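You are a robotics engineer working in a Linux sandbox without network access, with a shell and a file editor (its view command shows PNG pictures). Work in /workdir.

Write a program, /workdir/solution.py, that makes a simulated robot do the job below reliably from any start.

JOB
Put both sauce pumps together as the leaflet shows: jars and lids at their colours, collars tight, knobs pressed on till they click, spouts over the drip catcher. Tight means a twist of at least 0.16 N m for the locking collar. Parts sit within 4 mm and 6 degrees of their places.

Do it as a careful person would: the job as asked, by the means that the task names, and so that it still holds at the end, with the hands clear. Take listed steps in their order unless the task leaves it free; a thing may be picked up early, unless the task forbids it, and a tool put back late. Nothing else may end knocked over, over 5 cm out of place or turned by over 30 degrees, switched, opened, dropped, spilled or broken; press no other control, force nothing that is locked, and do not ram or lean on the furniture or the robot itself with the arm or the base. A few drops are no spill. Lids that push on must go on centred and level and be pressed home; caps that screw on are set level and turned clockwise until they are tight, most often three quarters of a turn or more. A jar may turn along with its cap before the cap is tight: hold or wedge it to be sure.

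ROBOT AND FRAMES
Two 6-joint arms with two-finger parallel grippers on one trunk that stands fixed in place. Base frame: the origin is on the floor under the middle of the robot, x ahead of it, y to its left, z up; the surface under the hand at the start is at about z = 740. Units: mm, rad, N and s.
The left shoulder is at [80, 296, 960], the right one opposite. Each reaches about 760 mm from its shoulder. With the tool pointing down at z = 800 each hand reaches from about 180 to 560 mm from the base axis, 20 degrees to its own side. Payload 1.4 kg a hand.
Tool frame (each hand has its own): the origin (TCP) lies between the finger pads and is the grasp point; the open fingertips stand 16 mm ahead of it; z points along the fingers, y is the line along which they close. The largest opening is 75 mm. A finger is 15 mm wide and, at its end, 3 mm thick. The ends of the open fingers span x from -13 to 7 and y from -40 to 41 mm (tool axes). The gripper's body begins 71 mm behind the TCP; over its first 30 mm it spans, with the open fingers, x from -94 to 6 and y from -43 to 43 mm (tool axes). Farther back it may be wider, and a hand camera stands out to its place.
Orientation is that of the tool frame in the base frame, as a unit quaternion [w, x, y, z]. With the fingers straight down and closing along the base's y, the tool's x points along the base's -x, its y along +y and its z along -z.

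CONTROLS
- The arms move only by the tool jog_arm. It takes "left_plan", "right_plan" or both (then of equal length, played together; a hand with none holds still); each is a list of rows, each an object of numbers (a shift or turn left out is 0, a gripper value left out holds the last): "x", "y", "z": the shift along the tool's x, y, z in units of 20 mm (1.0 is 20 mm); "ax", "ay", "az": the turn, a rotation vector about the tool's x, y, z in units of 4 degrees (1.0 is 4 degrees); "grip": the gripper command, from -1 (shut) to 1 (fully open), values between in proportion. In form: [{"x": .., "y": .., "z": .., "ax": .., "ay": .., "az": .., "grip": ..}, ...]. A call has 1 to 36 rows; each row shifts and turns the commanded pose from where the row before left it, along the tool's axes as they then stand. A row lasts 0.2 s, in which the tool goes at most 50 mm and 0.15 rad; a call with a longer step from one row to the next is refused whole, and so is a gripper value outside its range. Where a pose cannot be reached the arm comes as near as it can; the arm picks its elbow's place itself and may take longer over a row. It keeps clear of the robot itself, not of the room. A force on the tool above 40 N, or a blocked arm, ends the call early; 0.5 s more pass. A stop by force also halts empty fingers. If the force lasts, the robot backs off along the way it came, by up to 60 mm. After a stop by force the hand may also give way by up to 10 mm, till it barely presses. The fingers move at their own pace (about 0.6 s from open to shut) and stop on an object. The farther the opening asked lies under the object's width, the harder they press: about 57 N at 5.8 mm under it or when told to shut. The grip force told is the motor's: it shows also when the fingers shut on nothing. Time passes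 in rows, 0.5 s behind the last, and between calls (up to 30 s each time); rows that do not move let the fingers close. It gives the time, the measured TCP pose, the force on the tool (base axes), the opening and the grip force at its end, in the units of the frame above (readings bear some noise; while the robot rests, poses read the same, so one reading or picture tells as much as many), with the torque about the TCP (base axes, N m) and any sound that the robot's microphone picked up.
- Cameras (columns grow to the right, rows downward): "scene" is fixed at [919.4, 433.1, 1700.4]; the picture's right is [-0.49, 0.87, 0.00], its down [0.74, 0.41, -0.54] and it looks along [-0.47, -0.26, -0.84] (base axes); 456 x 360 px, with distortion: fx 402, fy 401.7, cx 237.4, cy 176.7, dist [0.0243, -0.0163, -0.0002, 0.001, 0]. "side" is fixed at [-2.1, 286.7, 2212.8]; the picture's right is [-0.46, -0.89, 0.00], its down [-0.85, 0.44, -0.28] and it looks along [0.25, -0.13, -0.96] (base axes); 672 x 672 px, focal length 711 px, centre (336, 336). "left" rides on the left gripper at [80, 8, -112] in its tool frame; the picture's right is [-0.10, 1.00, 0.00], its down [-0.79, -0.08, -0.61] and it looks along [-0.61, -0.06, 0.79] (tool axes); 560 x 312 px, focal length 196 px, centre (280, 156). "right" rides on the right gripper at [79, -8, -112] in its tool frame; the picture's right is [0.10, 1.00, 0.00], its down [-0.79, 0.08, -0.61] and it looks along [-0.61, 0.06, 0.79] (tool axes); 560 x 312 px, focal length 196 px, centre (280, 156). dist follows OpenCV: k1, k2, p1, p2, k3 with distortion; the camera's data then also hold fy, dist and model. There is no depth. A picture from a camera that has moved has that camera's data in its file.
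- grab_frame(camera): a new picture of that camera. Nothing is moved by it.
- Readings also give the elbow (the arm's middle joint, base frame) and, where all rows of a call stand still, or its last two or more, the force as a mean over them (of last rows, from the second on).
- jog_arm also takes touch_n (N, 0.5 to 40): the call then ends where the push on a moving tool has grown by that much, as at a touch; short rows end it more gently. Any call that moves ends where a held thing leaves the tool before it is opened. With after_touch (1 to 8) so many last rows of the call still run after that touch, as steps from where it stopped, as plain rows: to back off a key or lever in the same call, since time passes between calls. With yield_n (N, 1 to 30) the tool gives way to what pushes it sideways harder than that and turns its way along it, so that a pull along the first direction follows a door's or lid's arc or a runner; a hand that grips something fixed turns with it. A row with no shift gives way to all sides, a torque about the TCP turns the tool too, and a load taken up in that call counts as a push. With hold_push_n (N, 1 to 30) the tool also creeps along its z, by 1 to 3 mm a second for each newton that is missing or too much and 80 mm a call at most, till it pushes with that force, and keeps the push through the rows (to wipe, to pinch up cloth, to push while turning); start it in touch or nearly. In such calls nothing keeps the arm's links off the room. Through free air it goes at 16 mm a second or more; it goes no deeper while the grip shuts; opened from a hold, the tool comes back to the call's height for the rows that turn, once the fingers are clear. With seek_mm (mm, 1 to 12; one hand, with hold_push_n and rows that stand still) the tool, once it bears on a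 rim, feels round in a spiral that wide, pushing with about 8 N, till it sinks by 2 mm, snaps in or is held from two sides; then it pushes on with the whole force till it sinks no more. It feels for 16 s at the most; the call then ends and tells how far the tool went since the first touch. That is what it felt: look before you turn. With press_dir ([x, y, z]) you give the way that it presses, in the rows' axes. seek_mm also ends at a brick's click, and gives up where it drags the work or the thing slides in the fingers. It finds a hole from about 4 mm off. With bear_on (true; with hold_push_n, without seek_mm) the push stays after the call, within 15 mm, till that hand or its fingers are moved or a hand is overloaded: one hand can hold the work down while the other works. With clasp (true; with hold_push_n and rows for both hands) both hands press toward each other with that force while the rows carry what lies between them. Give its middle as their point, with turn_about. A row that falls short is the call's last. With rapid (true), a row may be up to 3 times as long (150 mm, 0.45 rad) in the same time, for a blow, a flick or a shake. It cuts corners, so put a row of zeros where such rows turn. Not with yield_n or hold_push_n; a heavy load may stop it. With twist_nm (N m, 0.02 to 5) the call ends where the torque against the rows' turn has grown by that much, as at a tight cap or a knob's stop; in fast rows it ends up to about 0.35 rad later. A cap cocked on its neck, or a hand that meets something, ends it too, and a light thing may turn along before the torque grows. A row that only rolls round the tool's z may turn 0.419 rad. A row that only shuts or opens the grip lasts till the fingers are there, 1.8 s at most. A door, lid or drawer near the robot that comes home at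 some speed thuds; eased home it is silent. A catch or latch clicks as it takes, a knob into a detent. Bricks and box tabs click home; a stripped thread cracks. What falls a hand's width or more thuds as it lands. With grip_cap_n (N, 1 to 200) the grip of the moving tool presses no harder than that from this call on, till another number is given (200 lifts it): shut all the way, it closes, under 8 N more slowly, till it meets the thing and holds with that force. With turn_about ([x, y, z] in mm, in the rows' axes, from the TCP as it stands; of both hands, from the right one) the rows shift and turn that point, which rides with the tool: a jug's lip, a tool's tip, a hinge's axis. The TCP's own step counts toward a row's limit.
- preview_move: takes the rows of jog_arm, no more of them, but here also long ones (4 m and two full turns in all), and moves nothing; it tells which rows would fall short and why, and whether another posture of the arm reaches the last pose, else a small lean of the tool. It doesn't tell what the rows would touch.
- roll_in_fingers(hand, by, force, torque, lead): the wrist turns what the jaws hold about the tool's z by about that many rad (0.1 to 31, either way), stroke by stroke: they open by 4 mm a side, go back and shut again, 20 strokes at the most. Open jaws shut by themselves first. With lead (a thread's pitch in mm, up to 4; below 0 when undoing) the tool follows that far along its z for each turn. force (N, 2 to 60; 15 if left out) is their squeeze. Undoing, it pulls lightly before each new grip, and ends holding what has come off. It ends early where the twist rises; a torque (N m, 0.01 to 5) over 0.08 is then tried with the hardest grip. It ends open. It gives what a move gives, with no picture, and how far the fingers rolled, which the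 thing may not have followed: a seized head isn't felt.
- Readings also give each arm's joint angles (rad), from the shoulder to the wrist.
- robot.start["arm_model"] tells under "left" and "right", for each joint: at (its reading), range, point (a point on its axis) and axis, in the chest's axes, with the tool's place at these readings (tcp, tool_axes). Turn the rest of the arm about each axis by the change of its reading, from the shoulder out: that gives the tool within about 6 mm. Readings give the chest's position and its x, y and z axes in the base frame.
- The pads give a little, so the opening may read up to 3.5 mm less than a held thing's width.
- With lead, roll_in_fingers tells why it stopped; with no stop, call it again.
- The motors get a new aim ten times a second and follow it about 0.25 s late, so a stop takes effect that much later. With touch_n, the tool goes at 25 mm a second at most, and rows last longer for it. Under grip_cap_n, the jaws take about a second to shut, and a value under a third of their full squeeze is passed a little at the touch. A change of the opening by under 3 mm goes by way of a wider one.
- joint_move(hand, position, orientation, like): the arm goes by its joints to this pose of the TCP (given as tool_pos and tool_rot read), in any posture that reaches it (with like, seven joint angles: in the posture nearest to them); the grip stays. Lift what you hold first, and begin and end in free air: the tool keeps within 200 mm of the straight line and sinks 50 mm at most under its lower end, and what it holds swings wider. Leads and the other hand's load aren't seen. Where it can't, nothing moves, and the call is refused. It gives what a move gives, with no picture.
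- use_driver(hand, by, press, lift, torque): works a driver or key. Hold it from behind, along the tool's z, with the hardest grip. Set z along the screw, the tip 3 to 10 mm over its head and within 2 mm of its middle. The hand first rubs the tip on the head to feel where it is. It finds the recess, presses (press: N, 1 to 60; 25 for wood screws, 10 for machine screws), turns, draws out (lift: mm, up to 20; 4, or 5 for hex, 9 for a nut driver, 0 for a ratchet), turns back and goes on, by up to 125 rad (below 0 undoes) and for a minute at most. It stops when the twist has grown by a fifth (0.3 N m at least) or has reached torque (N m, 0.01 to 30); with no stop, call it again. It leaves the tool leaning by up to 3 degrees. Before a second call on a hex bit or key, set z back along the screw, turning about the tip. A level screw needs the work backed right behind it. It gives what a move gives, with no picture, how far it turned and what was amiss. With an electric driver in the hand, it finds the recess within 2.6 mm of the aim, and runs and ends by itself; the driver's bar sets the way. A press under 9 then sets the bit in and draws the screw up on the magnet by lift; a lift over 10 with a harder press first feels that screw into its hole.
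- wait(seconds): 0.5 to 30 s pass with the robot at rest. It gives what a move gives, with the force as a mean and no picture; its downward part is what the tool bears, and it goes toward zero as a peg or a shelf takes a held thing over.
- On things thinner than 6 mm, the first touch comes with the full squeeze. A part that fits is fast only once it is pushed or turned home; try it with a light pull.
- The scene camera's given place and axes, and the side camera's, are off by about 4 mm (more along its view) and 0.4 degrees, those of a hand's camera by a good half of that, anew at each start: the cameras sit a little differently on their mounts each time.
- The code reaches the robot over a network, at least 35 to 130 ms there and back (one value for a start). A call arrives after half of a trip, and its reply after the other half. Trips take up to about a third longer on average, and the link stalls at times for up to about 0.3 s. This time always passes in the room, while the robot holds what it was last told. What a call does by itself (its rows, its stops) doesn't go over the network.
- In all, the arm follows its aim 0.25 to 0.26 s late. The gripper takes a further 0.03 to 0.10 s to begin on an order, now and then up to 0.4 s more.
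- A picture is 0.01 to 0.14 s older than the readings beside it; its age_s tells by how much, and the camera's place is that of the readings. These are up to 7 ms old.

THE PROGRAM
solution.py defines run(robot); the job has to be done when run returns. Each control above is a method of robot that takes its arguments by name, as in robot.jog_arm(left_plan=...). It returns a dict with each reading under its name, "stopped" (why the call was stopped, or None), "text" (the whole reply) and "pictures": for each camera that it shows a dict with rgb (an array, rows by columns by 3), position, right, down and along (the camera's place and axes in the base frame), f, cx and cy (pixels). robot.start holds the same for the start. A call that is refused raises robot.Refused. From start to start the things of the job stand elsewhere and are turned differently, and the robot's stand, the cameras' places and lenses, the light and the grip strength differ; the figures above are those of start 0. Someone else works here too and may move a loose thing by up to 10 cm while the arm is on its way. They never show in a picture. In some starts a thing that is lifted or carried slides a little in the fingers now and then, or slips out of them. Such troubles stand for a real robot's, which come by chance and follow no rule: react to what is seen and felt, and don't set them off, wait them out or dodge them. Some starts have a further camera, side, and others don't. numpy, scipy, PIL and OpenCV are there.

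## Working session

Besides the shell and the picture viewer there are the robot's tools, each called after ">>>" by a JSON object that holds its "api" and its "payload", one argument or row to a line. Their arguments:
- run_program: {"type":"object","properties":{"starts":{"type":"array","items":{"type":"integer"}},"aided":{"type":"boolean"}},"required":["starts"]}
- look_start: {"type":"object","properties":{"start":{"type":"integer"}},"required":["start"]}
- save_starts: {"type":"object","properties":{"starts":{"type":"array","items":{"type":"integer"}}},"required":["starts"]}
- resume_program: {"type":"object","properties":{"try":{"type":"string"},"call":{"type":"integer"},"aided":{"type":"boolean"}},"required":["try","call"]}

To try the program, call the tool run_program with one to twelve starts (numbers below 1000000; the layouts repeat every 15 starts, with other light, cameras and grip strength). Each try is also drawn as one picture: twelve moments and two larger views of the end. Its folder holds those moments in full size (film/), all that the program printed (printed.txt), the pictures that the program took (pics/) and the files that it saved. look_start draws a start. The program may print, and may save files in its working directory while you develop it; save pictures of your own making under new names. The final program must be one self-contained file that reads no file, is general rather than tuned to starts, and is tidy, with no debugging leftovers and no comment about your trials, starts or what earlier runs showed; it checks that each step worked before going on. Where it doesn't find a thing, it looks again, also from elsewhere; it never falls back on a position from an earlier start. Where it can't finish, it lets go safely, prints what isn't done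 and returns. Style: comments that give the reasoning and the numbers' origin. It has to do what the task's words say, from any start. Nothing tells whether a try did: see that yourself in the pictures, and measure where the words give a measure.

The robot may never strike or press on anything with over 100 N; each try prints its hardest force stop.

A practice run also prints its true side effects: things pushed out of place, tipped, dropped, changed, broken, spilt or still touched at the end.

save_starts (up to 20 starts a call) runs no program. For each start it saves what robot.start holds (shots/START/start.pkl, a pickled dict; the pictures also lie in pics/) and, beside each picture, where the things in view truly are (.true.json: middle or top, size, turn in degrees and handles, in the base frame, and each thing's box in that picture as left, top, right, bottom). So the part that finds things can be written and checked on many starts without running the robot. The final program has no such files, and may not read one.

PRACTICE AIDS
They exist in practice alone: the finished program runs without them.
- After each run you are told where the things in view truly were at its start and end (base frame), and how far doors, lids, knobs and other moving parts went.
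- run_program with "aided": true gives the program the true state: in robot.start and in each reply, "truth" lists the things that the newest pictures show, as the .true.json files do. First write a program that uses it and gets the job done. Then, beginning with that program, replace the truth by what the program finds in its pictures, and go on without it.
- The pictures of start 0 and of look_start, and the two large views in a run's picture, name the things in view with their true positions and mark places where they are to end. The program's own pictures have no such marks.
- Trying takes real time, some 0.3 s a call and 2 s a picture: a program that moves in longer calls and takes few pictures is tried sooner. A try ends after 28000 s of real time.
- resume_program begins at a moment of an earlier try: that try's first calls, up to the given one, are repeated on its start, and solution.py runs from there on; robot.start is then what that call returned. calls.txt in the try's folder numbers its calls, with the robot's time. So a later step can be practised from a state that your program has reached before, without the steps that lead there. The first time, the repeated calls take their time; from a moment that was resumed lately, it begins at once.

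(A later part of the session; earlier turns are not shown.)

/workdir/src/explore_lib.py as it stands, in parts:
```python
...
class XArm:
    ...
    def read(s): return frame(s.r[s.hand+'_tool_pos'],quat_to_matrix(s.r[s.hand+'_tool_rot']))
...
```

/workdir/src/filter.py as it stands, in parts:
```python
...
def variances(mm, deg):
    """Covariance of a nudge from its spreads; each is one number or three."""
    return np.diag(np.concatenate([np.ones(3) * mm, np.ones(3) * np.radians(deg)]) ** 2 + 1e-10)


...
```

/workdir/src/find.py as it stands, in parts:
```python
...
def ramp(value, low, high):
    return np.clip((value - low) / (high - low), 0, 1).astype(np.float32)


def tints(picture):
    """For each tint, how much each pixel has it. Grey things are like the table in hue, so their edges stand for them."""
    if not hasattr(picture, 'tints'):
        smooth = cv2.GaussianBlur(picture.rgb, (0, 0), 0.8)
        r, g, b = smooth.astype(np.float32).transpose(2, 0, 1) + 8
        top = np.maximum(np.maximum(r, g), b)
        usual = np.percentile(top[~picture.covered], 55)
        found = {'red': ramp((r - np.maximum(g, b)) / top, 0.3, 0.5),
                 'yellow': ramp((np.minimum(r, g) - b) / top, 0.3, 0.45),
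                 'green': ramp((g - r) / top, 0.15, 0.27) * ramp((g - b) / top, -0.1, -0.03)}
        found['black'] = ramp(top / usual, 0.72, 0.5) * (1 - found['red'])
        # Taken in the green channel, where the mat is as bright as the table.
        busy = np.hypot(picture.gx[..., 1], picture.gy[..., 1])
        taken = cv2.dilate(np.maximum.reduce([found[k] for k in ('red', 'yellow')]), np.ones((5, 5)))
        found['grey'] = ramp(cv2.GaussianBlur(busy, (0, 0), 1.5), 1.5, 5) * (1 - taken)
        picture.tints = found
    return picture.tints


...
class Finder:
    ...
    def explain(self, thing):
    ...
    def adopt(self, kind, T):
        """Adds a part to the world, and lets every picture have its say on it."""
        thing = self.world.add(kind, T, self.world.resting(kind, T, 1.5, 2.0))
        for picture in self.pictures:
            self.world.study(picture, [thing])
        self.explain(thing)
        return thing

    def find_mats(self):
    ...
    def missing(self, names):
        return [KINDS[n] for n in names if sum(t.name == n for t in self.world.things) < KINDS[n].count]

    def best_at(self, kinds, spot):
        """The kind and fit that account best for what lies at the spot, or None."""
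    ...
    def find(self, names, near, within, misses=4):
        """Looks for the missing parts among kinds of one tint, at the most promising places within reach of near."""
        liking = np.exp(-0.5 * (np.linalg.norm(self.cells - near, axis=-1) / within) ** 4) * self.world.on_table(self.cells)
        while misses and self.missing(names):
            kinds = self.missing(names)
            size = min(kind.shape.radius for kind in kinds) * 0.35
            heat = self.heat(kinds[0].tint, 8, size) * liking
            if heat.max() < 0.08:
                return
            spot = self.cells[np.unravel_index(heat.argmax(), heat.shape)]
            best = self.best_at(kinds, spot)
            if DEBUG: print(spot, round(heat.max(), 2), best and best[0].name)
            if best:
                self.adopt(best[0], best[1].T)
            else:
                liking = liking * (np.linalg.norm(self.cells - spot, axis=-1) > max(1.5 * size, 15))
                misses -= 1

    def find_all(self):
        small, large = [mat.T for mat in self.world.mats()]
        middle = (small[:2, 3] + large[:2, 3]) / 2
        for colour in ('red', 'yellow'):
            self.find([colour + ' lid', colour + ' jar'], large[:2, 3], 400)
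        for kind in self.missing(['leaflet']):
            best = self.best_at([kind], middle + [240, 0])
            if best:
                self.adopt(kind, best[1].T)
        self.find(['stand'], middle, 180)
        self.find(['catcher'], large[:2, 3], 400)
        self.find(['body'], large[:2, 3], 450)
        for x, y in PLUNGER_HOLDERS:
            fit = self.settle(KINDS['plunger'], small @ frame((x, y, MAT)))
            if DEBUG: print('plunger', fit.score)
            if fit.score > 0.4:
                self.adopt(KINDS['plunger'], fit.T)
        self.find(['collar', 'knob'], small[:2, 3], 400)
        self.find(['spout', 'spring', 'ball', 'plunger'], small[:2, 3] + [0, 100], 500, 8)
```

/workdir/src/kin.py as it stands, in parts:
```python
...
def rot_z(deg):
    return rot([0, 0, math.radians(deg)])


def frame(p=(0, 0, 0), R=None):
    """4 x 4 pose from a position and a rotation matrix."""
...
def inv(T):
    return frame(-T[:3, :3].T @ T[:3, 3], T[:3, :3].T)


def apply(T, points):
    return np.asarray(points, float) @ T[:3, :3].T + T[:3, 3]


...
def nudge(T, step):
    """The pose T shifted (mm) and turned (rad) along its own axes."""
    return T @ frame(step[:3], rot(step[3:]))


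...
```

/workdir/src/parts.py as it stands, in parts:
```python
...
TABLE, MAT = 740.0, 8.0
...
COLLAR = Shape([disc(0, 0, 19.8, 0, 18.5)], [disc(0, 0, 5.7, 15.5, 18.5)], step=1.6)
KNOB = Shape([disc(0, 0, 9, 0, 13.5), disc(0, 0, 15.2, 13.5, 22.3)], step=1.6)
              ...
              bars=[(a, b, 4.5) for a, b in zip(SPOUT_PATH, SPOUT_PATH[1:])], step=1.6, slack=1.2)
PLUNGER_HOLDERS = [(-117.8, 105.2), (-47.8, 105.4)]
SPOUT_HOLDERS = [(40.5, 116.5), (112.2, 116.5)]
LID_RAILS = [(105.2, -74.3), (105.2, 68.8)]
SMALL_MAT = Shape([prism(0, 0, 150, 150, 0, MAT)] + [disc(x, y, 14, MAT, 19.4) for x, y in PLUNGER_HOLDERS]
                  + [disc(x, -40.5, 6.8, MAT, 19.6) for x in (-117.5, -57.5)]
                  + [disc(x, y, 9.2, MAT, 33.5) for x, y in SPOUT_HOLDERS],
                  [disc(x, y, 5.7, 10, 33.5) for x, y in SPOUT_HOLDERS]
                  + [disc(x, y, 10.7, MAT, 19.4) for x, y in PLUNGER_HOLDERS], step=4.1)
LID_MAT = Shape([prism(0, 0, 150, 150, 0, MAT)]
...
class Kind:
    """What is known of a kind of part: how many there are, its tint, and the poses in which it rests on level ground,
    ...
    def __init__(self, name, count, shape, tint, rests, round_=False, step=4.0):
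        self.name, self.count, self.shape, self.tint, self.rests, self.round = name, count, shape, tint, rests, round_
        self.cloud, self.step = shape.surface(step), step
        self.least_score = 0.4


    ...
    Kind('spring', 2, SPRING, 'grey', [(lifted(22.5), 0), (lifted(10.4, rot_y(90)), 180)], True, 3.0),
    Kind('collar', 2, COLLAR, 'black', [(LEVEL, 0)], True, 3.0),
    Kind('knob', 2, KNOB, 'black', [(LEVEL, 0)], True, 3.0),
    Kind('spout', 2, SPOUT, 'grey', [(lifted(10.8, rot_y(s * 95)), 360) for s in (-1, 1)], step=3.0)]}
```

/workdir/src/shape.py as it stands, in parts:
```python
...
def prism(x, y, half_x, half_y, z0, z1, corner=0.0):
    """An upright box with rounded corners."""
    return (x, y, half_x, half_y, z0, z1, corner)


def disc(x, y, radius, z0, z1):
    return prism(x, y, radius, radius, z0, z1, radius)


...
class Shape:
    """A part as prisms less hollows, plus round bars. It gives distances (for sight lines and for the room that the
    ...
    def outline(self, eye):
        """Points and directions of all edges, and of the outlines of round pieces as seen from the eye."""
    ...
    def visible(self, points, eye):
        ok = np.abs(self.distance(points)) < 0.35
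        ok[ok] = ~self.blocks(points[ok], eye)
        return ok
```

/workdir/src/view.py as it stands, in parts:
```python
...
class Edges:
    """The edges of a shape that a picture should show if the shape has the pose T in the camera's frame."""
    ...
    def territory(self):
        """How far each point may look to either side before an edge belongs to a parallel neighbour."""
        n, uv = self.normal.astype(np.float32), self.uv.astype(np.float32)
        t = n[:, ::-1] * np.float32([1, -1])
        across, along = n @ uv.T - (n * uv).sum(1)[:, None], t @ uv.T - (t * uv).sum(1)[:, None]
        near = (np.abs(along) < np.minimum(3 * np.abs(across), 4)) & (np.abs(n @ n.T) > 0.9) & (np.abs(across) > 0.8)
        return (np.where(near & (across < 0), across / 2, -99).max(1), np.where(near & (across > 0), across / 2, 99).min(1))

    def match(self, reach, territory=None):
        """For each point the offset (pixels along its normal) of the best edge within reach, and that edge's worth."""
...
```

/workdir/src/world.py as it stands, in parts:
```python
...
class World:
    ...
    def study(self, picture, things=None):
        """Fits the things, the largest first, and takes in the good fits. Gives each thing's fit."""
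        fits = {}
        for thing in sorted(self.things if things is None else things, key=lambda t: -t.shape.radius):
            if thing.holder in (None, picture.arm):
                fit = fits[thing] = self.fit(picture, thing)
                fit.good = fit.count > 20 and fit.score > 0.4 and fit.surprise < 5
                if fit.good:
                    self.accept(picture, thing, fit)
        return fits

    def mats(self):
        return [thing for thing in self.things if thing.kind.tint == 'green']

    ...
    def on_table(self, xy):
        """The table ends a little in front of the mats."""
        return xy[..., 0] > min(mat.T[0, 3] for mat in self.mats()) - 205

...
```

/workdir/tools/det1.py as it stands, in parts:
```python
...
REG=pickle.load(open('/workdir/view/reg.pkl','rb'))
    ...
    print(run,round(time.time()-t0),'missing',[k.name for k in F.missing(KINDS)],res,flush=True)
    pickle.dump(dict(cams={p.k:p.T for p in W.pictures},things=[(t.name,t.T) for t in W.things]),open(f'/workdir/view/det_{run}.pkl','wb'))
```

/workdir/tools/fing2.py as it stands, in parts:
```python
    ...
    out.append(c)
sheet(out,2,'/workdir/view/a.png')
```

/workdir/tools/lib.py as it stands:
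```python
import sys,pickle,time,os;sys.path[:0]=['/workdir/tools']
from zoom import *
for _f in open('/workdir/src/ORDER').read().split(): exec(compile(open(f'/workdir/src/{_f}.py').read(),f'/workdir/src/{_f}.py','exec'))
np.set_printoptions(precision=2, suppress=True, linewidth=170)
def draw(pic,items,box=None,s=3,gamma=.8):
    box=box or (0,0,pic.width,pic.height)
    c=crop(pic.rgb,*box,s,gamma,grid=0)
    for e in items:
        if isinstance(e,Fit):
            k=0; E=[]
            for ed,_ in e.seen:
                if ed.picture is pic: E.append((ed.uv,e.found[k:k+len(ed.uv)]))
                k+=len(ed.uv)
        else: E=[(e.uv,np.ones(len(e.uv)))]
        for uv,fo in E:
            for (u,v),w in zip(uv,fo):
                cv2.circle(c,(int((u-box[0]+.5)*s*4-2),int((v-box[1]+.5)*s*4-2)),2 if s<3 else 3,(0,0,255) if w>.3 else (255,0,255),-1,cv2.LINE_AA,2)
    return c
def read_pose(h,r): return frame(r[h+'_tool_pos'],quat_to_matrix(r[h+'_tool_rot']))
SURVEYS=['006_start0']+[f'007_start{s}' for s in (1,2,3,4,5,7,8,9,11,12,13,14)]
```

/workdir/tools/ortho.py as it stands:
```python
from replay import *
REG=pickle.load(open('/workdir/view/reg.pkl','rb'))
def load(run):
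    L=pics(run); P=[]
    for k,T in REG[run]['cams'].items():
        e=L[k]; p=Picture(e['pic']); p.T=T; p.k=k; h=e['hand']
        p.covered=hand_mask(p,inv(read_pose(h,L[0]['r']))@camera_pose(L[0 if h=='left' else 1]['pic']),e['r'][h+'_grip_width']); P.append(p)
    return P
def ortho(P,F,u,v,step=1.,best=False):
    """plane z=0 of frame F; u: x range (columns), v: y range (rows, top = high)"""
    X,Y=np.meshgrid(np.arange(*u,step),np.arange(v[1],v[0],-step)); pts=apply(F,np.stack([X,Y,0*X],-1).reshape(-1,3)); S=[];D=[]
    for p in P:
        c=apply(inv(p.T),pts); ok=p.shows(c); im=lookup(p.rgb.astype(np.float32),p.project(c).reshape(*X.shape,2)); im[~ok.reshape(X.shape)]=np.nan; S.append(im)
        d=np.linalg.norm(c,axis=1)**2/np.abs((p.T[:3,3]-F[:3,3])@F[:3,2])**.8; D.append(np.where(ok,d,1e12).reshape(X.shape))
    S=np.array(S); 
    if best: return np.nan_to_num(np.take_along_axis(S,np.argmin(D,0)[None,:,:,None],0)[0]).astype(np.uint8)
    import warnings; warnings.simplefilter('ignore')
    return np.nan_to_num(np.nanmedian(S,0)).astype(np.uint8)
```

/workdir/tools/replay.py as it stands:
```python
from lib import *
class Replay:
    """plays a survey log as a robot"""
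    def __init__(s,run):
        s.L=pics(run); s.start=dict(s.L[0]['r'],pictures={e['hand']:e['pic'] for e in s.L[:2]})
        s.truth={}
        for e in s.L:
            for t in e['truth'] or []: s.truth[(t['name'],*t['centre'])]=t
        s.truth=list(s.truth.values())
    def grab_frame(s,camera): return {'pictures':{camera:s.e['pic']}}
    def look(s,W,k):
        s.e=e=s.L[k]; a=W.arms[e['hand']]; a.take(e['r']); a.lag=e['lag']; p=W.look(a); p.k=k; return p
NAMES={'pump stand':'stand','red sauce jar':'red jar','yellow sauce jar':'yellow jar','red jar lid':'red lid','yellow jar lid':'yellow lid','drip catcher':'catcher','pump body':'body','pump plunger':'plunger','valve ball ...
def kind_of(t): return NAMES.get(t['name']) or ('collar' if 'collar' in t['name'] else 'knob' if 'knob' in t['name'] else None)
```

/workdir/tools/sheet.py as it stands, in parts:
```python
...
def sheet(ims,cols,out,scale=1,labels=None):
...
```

```bash
cd /workdir; cat > tools/showdet.py <<'E'
from ortho import *
out=[]
for i in eval(sys.argv[1]):
    run=SURVEYS[i]; d=pickle.load(open(f'/workdir/view/det_{run}.pkl','rb')); REG[run]=d; P=load(run)
    y0,y1,x0,x1=eval(sys.argv[2]) if len(sys.argv)>2 else (-560,330,150,730)
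    im=ortho(P,frame([0,0,752],rot_z(-90)),(-y1,-y0),(x0,x1),1.1).copy()
    for n,T in d['things']:
        if n in('leaflet',) or 'mat' in n: continue
        sh=KINDS[n].shape; eye=inv(T)[:3,:3]@[0,0,2000]; p,_=sh.outline(eye); p=apply(T,p[sh.visible(p,eye)])
        for x,y,z in p: cv2.circle(im,(int((y1-y)/1.1),int((x1-x)/1.1)),0,(255,0,0),-1)
    cv2.putText(im,run,(5,15),0,.5,(0,0,0),1); out.append(im)
sheet(out,2,'/workdir/view/a.png',1)
E
OMP_NUM_THREADS=1 python tools/showdet.py "[12,2,11,7,6,4]"; OMP_NUM_THREADS=1 python tools/det1.py "[12]" d | grep -E "leaflet|stand|body|^\[" | head -30
```

```text
[408. 444.] 0.74 red jar
[284. 336.] 0.42 red lid
[384. 564.] 0.7 yellow jar
[436. 332.] 0.68 yellow lid
    leaflet [637. 105. 878.] 0.4 -6069 882
    leaflet [640. 104. 877.] 0.35 -6240 884
    leaflet [646. 106. 877.] 0.3 -7115 886
    stand [456. 115. 766.] 0.53 -7979 915
    stand [456. 115. 765.] 0.55 -8817 904
    stand [518. 121. 766.] 0.43 -5690 928
[460. 140.] 0.31 stand
[268. 544.] 0.58 catcher
    body [507. 442. 798.] 0.54 507 791
    body [507. 442. 798.] 0.54 507 791
    body [453. 454. 800.] 0.35 339 768
[468. 448.] 0.39 body
    body [603. 139. 792.] 0.13 -502 833
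    body [600. 136. 792.] 0.14 -900 821
    body [612. 148. 792.] 0.14 -882 853
[596. 160.] 0.37 None
    body [609. 261. 792.] 0.14 -1831 861
    body [604. 276. 792.] 0.17 -332 875
    body [610. 278. 792.] 0.1 -1277 875
[604. 264.] 0.37 None
    body [604. 259. 792.] 0.15 -1734 860
    body [614. 240. 792.] 0.14 -546 853
    body [601. 265. 792.] 0.13 -1100 861
[608. 224.] 0.32 None
    body [600. 136. 792.] 0.13 -896 820
    body [617. 148. 792.] 0.14 -279 845
```

View /workdir/view/a.png

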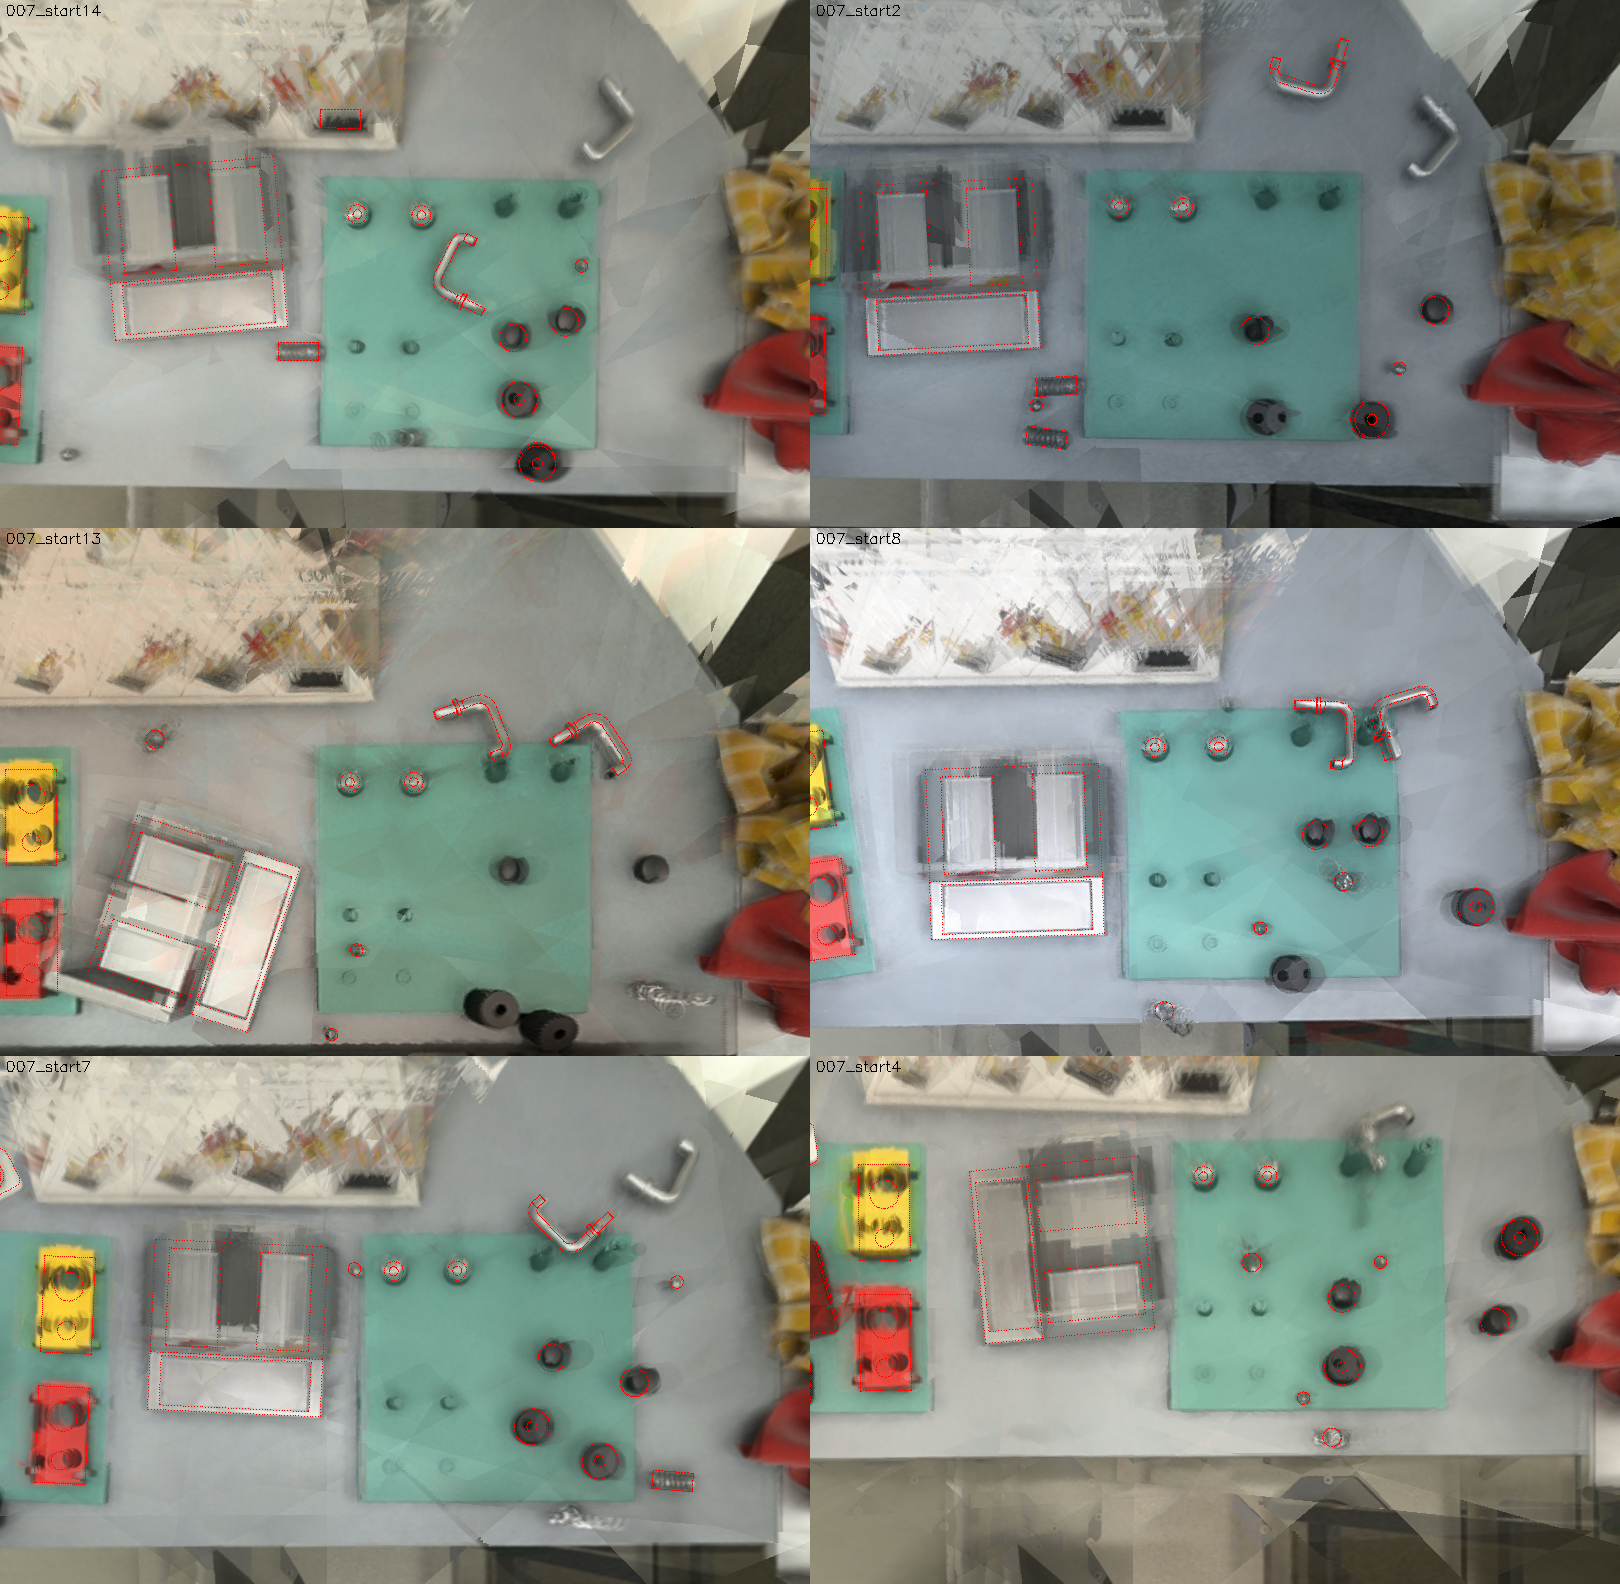

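```bash
cd /workdir; cat > tools/refine.py <<'E'
from ortho import *
def refine(make,d0,inst,iters=5,free=(0,1,5),sig=3.):
    """inst: list of [T, [(picture, others)], cov]; solves dims + poses with cameras fixed"""
    d=dict(d0); keys=list(d)
    for it in range(iters):
        S=make(d); alt=[make(dict(d,**{k:d[k]+.02})) for k in keys]; n=len(keys); H=np.eye(n)/sig**2; g=np.array([d0[k]-d[k] for k in keys])/sig**2; parts=[]; sc=[]
        for I in inst:
            T,views,cov=I; Hh=np.zeros((n+6,n+6)); gg=np.zeros(n+6); Hh[n:,n:]=np.linalg.inv(cov)
            for p,others in views:
                C=inv(p.T)@T; e=Edges(p,S,C,others,most=9999)
                if len(e.p)<20: continue
                reach=3 if it<2 else 1.5; off,worth=e.match(reach,e.territory() if it else None); eye=inv(C)[:3,3]; B=[]
                for A in alt:
                    q=A.outline(eye)[0]; B.append((e.across[:,:3]*(q[e.index]-e.p)).sum(1)/.02 if len(q)==len(S.outline(eye)[0]) else 0*off)
                J=np.c_[np.array(B).T,e.across]; w=e.weight*worth/(1+(off/(.4*reach+S.slack))**2)**2; Hh+=(J.T*w)@J; gg+=(J.T*w)@off; sc.append(np.average(worth*np.exp(-.5*(off/.8)**2),weights=e.weight))
            K=np.linalg.inv(Hh[n:,n:]); H+=Hh[:n,:n]-Hh[:n,n:]@K@Hh[n:,:n]; g+=gg[:n]-Hh[:n,n:]@K@gg[n:]; parts.append((K,Hh[n:,:n],gg[n:]))
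        x=np.linalg.solve(H,g)
        for k,v in zip(keys,x): d[k]+=v
        for I,(K,B,gg) in zip(inst,parts): I[0]=nudge(I[0],K@(gg-B@x))
    print(round(np.mean(sc),3),{k:round(float(v),1) for k,v in d.items()})
    return d
def instances(name,runs,cov,maxd=450):
    inst=[]
    for run in runs:
        P=load(run); th=REG[run]['things']
        for n,T in th:
            if n.endswith(name):
                m=apply(T,KINDS[n].shape.middle)
                inst.append([T,[(p,[(KINDS[o].shape,inv(p.T)@U) for o,U in th if U is not T and np.linalg.norm(U[:3,3]-m)<260 and 'mat' not in o]) for p in P if np.linalg.norm(p.T[:3,3]-m)<maxd],cov])
    return inst
E
cat > /tmp/r1.py <<'E'
import sys;sys.path.insert(0,'/workdir/tools')
from refine import *
cov=variances([3,3,.1],[.02,.02,1])
refine(lambda d:Shape([prism(0,0,d['hx'],d['hy'],0,d['t'])]+[disc(x+d['px'],y+d['py'],d['pr'],MAT,d['pz']) for x,y in PLUNGER_HOLDERS]+[disc(x+d['sx'],d['sy'],d['sr'],MAT,d['sz']) for x in(-117.5,-57.5)]+[disc(x+d['tx'],y+d['ty'],d['tr'],MAT,d['tz']) for x,y in SPOUT_HOLDERS],[disc(x+d['tx'],y+d['ty'],d['ti'],10,d['tz']) for x,y in SPOUT_HOLDERS],step=4.1),
  dict(hx=150.5,hy=150.5,t=8,px=0,py=0,pr=14,pz=19.4,sx=0,sy=-40.5,sr=6.8,sz=19.6,tx=0,ty=0,tr=9.2,tz=33.5,ti=5.7),instances('small mat',SURVEYS[:8],cov))
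refine(lambda d:Shape([prism(0,0,d['hx'],d['hy'],0,d['t'])]+[prism(x+d['x'],y+d['y']+s*d['s'],d['l'],d['w'],MAT,d['z']) for x,y in LID_RAILS for s in(-1,1)],step=4.1),dict(hx=150.5,hy=150.5,t=8,x=0,y=0,s=42.5,l=36,w=4,z=19.5),instances('lid mat',SURVEYS[:8],cov))
E
OMP_NUM_THREADS=1 python tools/reg0.py >/dev/null; OMP_NUM_THREADS=1 python /tmp/r1.py
```

```text
0.558 {'hx': 149.9, 'hy': 150.0, 't': 8.1, 'px': 1.1, 'py': 0.4, 'pr': 14.5, 'pz': 18.5, 'sx': 1.1, 'sy': -39.9, 'sr': 6.7, 'sz': 19.5, 'tx': 2.2, 'ty': 0.1, 'tr': 10.0, 'tz': 32.8, 'ti': 5.6}
0.52 {'hx': 150.5, 'hy': 150.7, 't': 6.1, 'x': 0.3, 'y': -0.6, 's': 42.3, 'l': 36.7, 'w': 4.1, 'z': 18.8}
```

```bash
cd /workdir; python - <<'E'
s=open('/workdir/src/parts.py').read()
s=s.replace("[(-117.8, 105.2), (-47.8, 105.4)]","[(-116.7, 105.6), (-46.7, 105.6)]").replace("[(40.5, 116.5), (112.2, 116.5)]","[(42.7, 116.6), (114.4, 116.6)]").replace("[(105.2, -74.3), (105.2, 68.8)]","[(105.5, -74.8), (105.5, 68.3)]")
s=s.replace("disc(x, y, 14, MAT, 19.4)","disc(x, y, 14.4, MAT, 18.7)").replace("disc(x, -40.5, 6.8, MAT, 19.6) for x in (-117.5, -57.5)","disc(x, -40, 6.7, MAT, 19.5) for x in (-116.4, -56.4)").replace("disc(x, y, 9.2, MAT, 33.5)","disc(x, y, 10, MAT, 33)").replace("disc(x, y, 5.7, 10, 33.5)","disc(x, y, 5.8, 10, 33)").replace("disc(x, y, 10.7, MAT, 19.4)","disc(x, y, 10.9, MAT, 18.7)")
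s=s.replace("Kind('collar', 2, COLLAR, 'black'","Kind('collar', 2, COLLAR, 'grey'").replace("Kind('knob', 2, KNOB, 'black'","Kind('knob', 2, KNOB, 'grey'")
s=s.replace("self.least_score = 0.4","self.least_score = 0.27 if shape.slack or name == 'leaflet' else 0.4")
open('/workdir/src/parts.py','w').write(s)
s=open('/workdir/src/find.py').read()
s=s.replace("found['grey'] = ramp(cv2.GaussianBlur(busy, (0, 0), 1.5), 1.5, 5) * (1 - taken)","found['grey'] = np.maximum(ramp(cv2.GaussianBlur(busy, (0, 0), 1.5), 1.3, 4), found['black']) * (1 - taken)")
s=s.replace('''            heat = self.heat(kinds[0].tint, 8, size) * liking
''','''            heat = self.heat(kinds[0].tint, 8, size)
            heat = (heat - 0.7 * cv2.GaussianBlur(heat, (0, 0), (2 * size + 20) / self.CELL)) * liking  # parts stand alone
''')
s=s.replace('''        self.find(['collar', 'knob'], small[:2, 3], 400)
        self.find(['spout', 'spring', 'ball', 'plunger'], small[:2, 3] + [0, 100], 500, 8)''','''        self.find(['collar', 'knob', 'spout', 'spring', 'ball', 'plunger'], small[:2, 3] + [0, 80], 520, 10)''')
s=s.replace('''        for kind in self.missing(['leaflet']):
            best = self.best_at([kind], middle + [240, 0])
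            if best:
                self.adopt(kind, best[1].T)
''','''        for kind in self.missing(['leaflet']):
            best = self.best_at([kind], middle + [240, 0])
            if best:
                self.adopt(kind, best[1].T)
''')
s=s.replace("T, 1.5, 2.0))","T, 3.0, 3.0))").replace("max(1.5 * size, 15))","max(1.5 * size, 25))")
s=s.replace('''        self.explain(thing)
        return thing
''','''        self.explain(thing)
        return thing
''')
open('/workdir/src/find.py','w').write(s)
s=open('/workdir/src/world.py').read()
s=s.replace("min(mat.T[0, 3] for mat in self.mats()) - 205","self.mats()[0].T[0, 3] - 203")
s=s.replace("fit.score > 0.4 and","fit.score > thing.kind.least_score and")
open('/workdir/src/world.py','w').write(s)
E
cat > tools/detall.sh <<'E'
cd /workdir; export OMP_NUM_THREADS=1
python tools/det1.py "range(0,13,2)" d > /tmp/d0.txt 2>&1 & python tools/det1.py "range(1,13,2)" d >/tmp/d1.txt 2>&1; wait; grep -hE "^00|Error" /tmp/d0.txt /tmp/d1.txt
E
bash tools/detall.sh
```

```text
006_start0 16 missing [] ['spring[364.0, 69.0, 750.0]t90:8', 'spout[468.0, -153.0, 756.0]t95:7']
007_start2 14 missing [] []
007_start4 16 missing [] ['spout[577.0, -265.0, 782.0]t4:85', 'yellow jar[521.0, 507.0, 790.0]t9:5', 'spout[643.0, -308.0, 752.0]t96:4']
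007_start7 15 missing [] ['spring[230.0, -296.0, 762.0]t0:14', 'spout[557.0, -296.0, 756.0]t94:9', 'yellow jar[423.0, 547.0, 782.0]t0:8', 'spout[616.0, -403.0, 748.0]t95:5']
007_start9 15 missing [] ['spout[519.0, -240.0, 756.0]t95:5', 'spout[471.0, -360.0, 752.0]t84:7']
007_start12 16 missing [] ['spout[541.0, -281.0, 756.0]t95:6', 'spout[638.0, -410.0, 748.0]t95:10']
007_start14 13 missing [] ['catcher[258.0, 501.0, 757.0]t0:5', 'spring[257.0, -115.0, 770.0]t0:6', 'spout[438.0, -174.0, 756.0]t95:6', 'spout[609.0, -323.0, 748.0]t95:7']
007_start1 15 missing [] ['spout[566.0, -183.0, 756.0]t95:7']
007_start3 15 missing [] ['catcher[336.0, 548.0, 757.0]t0:6', 'spout[498.0, -176.0, 756.0]t95:6', 'spout[583.0, -277.0, 752.0]t88:5']
007_start5 16 missing [] ['spout[605.0, -230.0, 756.0]t95:4', 'spout[537.0, -340.0, 756.0]t95:4']
007_start8 14 missing [] ['ball[543.0, -136.0, 755.0]t0:225']
007_start11 15 missing [] ['spout[580.0, -115.0, 756.0]t95:6', 'yellow jar[445.0, 656.0, 790.0]t9:9', 'spring[370.0, 313.0, 762.0]t0:480', 'spout[532.0, -217.0, 752.0]t92:113']
007_start13 15 missing ['body', 'collar'] ['body[606.0, 552.0, 792.0]t0:999', 'ball[174.0, -32.0, 747.0]t0:97', 'spring[220.0, -382.0, 762.0]t0:283', 'spout[505.0, -190.0, 754.0]t97:6', 'body[484.0, 437.0, 800.0]t0:999', 'spout[483.0, -320.0, 750.0]t98:133']
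```

```bash
cd /workdir; cat > tools/cand.py <<'E'
import sys,re
txt=open('/tmp/d0.txt').read()+open('/tmp/d1.txt').read()
blk=[];run=[]
for l in txt.splitlines():
    if l.startswith('00'):
        if l.split()[0].endswith('start'+sys.argv[1]): print('\n'.join(run))
        run=[]
    elif l.startswith('   '): blk.append(l)
    elif l.startswith('['):
        best={}
        for b in blk:
            m=re.match(r'\s+(.*) (\[.*\]) (\S+) (\S+) (\S+)',b); n=m[1]
            if n not in best or float(m[3])>best[n][0]: best[n]=(float(m[3]),m[4])
        run.append(l+' | '+' '.join(f'{n}:{s}/{a}' for n,(s,a) in best.items())); blk=[]
E
for s in 13 11 8; do python tools/cand.py $s | tail -n +5; echo; done; OMP_NUM_THREADS=1 python tools/showdet.py "[11,9,7,0]"
```

```text
[352.  92.] 0.19 stand | leaflet:0.58/8278 stand:0.61/-581
[168. 512.] 0.32 catcher | catcher:0.48/4028
[144. 284.] 0.34 None | body:0.16/7316
[144.  80.] 0.34 None | body:0.13/7747
[144. 324.] 0.32 None | body:0.16/7171
[144. 120.] 0.32 None | body:0.14/8376
[264. -60.] 0.78 ball | collar:0.08/-1031 knob:0.11/-385 spout:0.26/-297 spring:0.13/-499 ball:0.61/298
[ 356. -240.] 0.74 knob | collar:0.24/1000 knob:0.74/1088 spout:0.15/-612 spring:0.26/693 ball:0.31/221
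[ 528. -156.] 0.72 spout | collar:0.16/5 knob:0.21/-246 spout:0.38/894 spring:0.3/376 ball:0.36/260
[492. 160.] 0.72 spring | collar:0.19/608 knob:0.22/637 spout:0.27/590 spring:0.62/1014 ball:0.4/298
[ 536. -168.] 0.71 spout | collar:0.1/-800 knob:0.2/-417 spout:0.45/226 spring:0.32/-159 ball:0.18/32
[ 360. -372.] 0.7 knob | collar:0.23/949 knob:0.74/1046 spring:0.26/673 ball:0.39/258
[ 508. -296.] 0.69 spring | collar:0.21/115 spring:0.45/315 ball:0.27/239
[ 464. -348.] 0.69 None | collar:0.18/473 ball:0.34/185
[ 508. -292.] 0.69 None | collar:0.17/201
[ 492. -344.] 0.64 None | collar:0.18/580 ball:0.13/14
[ 516. -328.] 0.6 ball | collar:0.23/92 ball:0.48/12
[144.  12.] 0.46 None | collar:0.1/2131
[144.  40.] 0.45 None | collar:0.08/2014
[148.  68.] 0.45 None | collar:0.09/2195
[156. -32.] 0.43 None | collar:0.12/245
[148. -88.] 0.42 None | collar:0.07/1740
[ 220. -388.] 0.41 None | collar:0.21/786
[ 420. -472.] 0.41 None | collar:0.25/-205

[548. 224.] 0.21 stand | leaflet:0.42/2390 stand:0.55/-4086
[340. 588.] 0.49 catcher | catcher:0.47/6953
[556. 528.] 0.34 body | body:0.56/1923
[572. 588.] 0.28 body | body:0.52/1267
[428. -36.] 0.81 ball | collar:0.1/-745 knob:0.13/-248 spout:0.15/-666 spring:0.15/-108 ball:0.51/250
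[ 476. -160.] 0.74 spring | collar:0.18/480 knob:0.27/789 spout:0.2/-266 spring:0.58/1016 ball:0.34/274
[452. -92.] 0.74 knob | collar:0.27/1094 knob:0.73/1072 spout:0.15/-326 spring:0.24/619 ball:0.28/238
[ 620. -120.] 0.72 spout | collar:0.24/348 knob:0.29/349 spout:0.39/-67 spring:0.2/99 ball:0.33/113
[ 540. -120.] 0.73 spout | collar:0.11/-459 knob:0.23/296 spout:0.42/669 spring:0.28/26 ball:0.37/271
[272. 216.] 0.71 ball | collar:0.15/-715 knob:0.14/-153 spring:0.22/-494 ball:0.69/276
[ 368. -128.] 0.74 collar | collar:0.75/1937 knob:0.27/1151 spring:0.18/782
[ 372. -240.] 0.67 knob | collar:0.26/1113 knob:0.75/879 spring:0.26/572
[ 548. -200.] 0.61 spring | collar:0.19/162 spring:0.31/37
[ 540. -196.] 0.6 None | collar:0.19/118
[ 536. -252.] 0.59 None | collar:0.2/356
[ 552. -232.] 0.56 None | collar:0.26/498
[376. 308.] 0.54 None | collar:0.14/460
[ 304. -224.] 0.51 collar | collar:0.75/1012

[408. 120.] 0.24 stand | leaflet:0.59/11536 stand:0.66/-558
[248. 448.] 0.39 catcher | catcher:0.51/4871
[544. 564.] 0.33 body | body:0.57/3160
[600. 452.] 0.32 body | body:0.65/1807
[ 292. -164.] 0.75 ball | collar:0.11/-1060 knob:0.1/-387 spout:0.15/-499 spring:0.13/-125 ball:0.55/298
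[ 340. -256.] 0.74 spring | collar:0.18/395 knob:0.25/777 spout:0.22/169 spring:0.62/900 ball:0.34/273
[ 392. -216.] 0.73 knob | collar:0.24/1118 knob:0.74/1127 spout:0.19/245 spring:0.23/711 ball:0.33/256
[ 468. -248.] 0.71 spout | collar:0.18/340 knob:0.28/413 spout:0.42/815 spring:0.41/551 ball:0.27/192
[ 396. -276.] 0.7 knob | collar:0.25/1132 knob:0.77/1123 spout:0.2/259 spring:0.23/891 ball:0.28/260
[ 540. -352.] 0.67 spout | collar:0.17/161 spout:0.46/1005 spring:0.41/822 ball:0.36/280
[200. -56.] 0.63 spring | collar:0.22/1089 spring:0.52/1144 ball:0.3/315
[ 304. -384.] 0.59 collar | collar:0.73/1703 ball:0.21/267
[ 536. -340.] 0.58 ball | collar:0.19/-329 ball:0.41/34
[ 248. -200.] 0.45 collar | collar:0.73/1003
```

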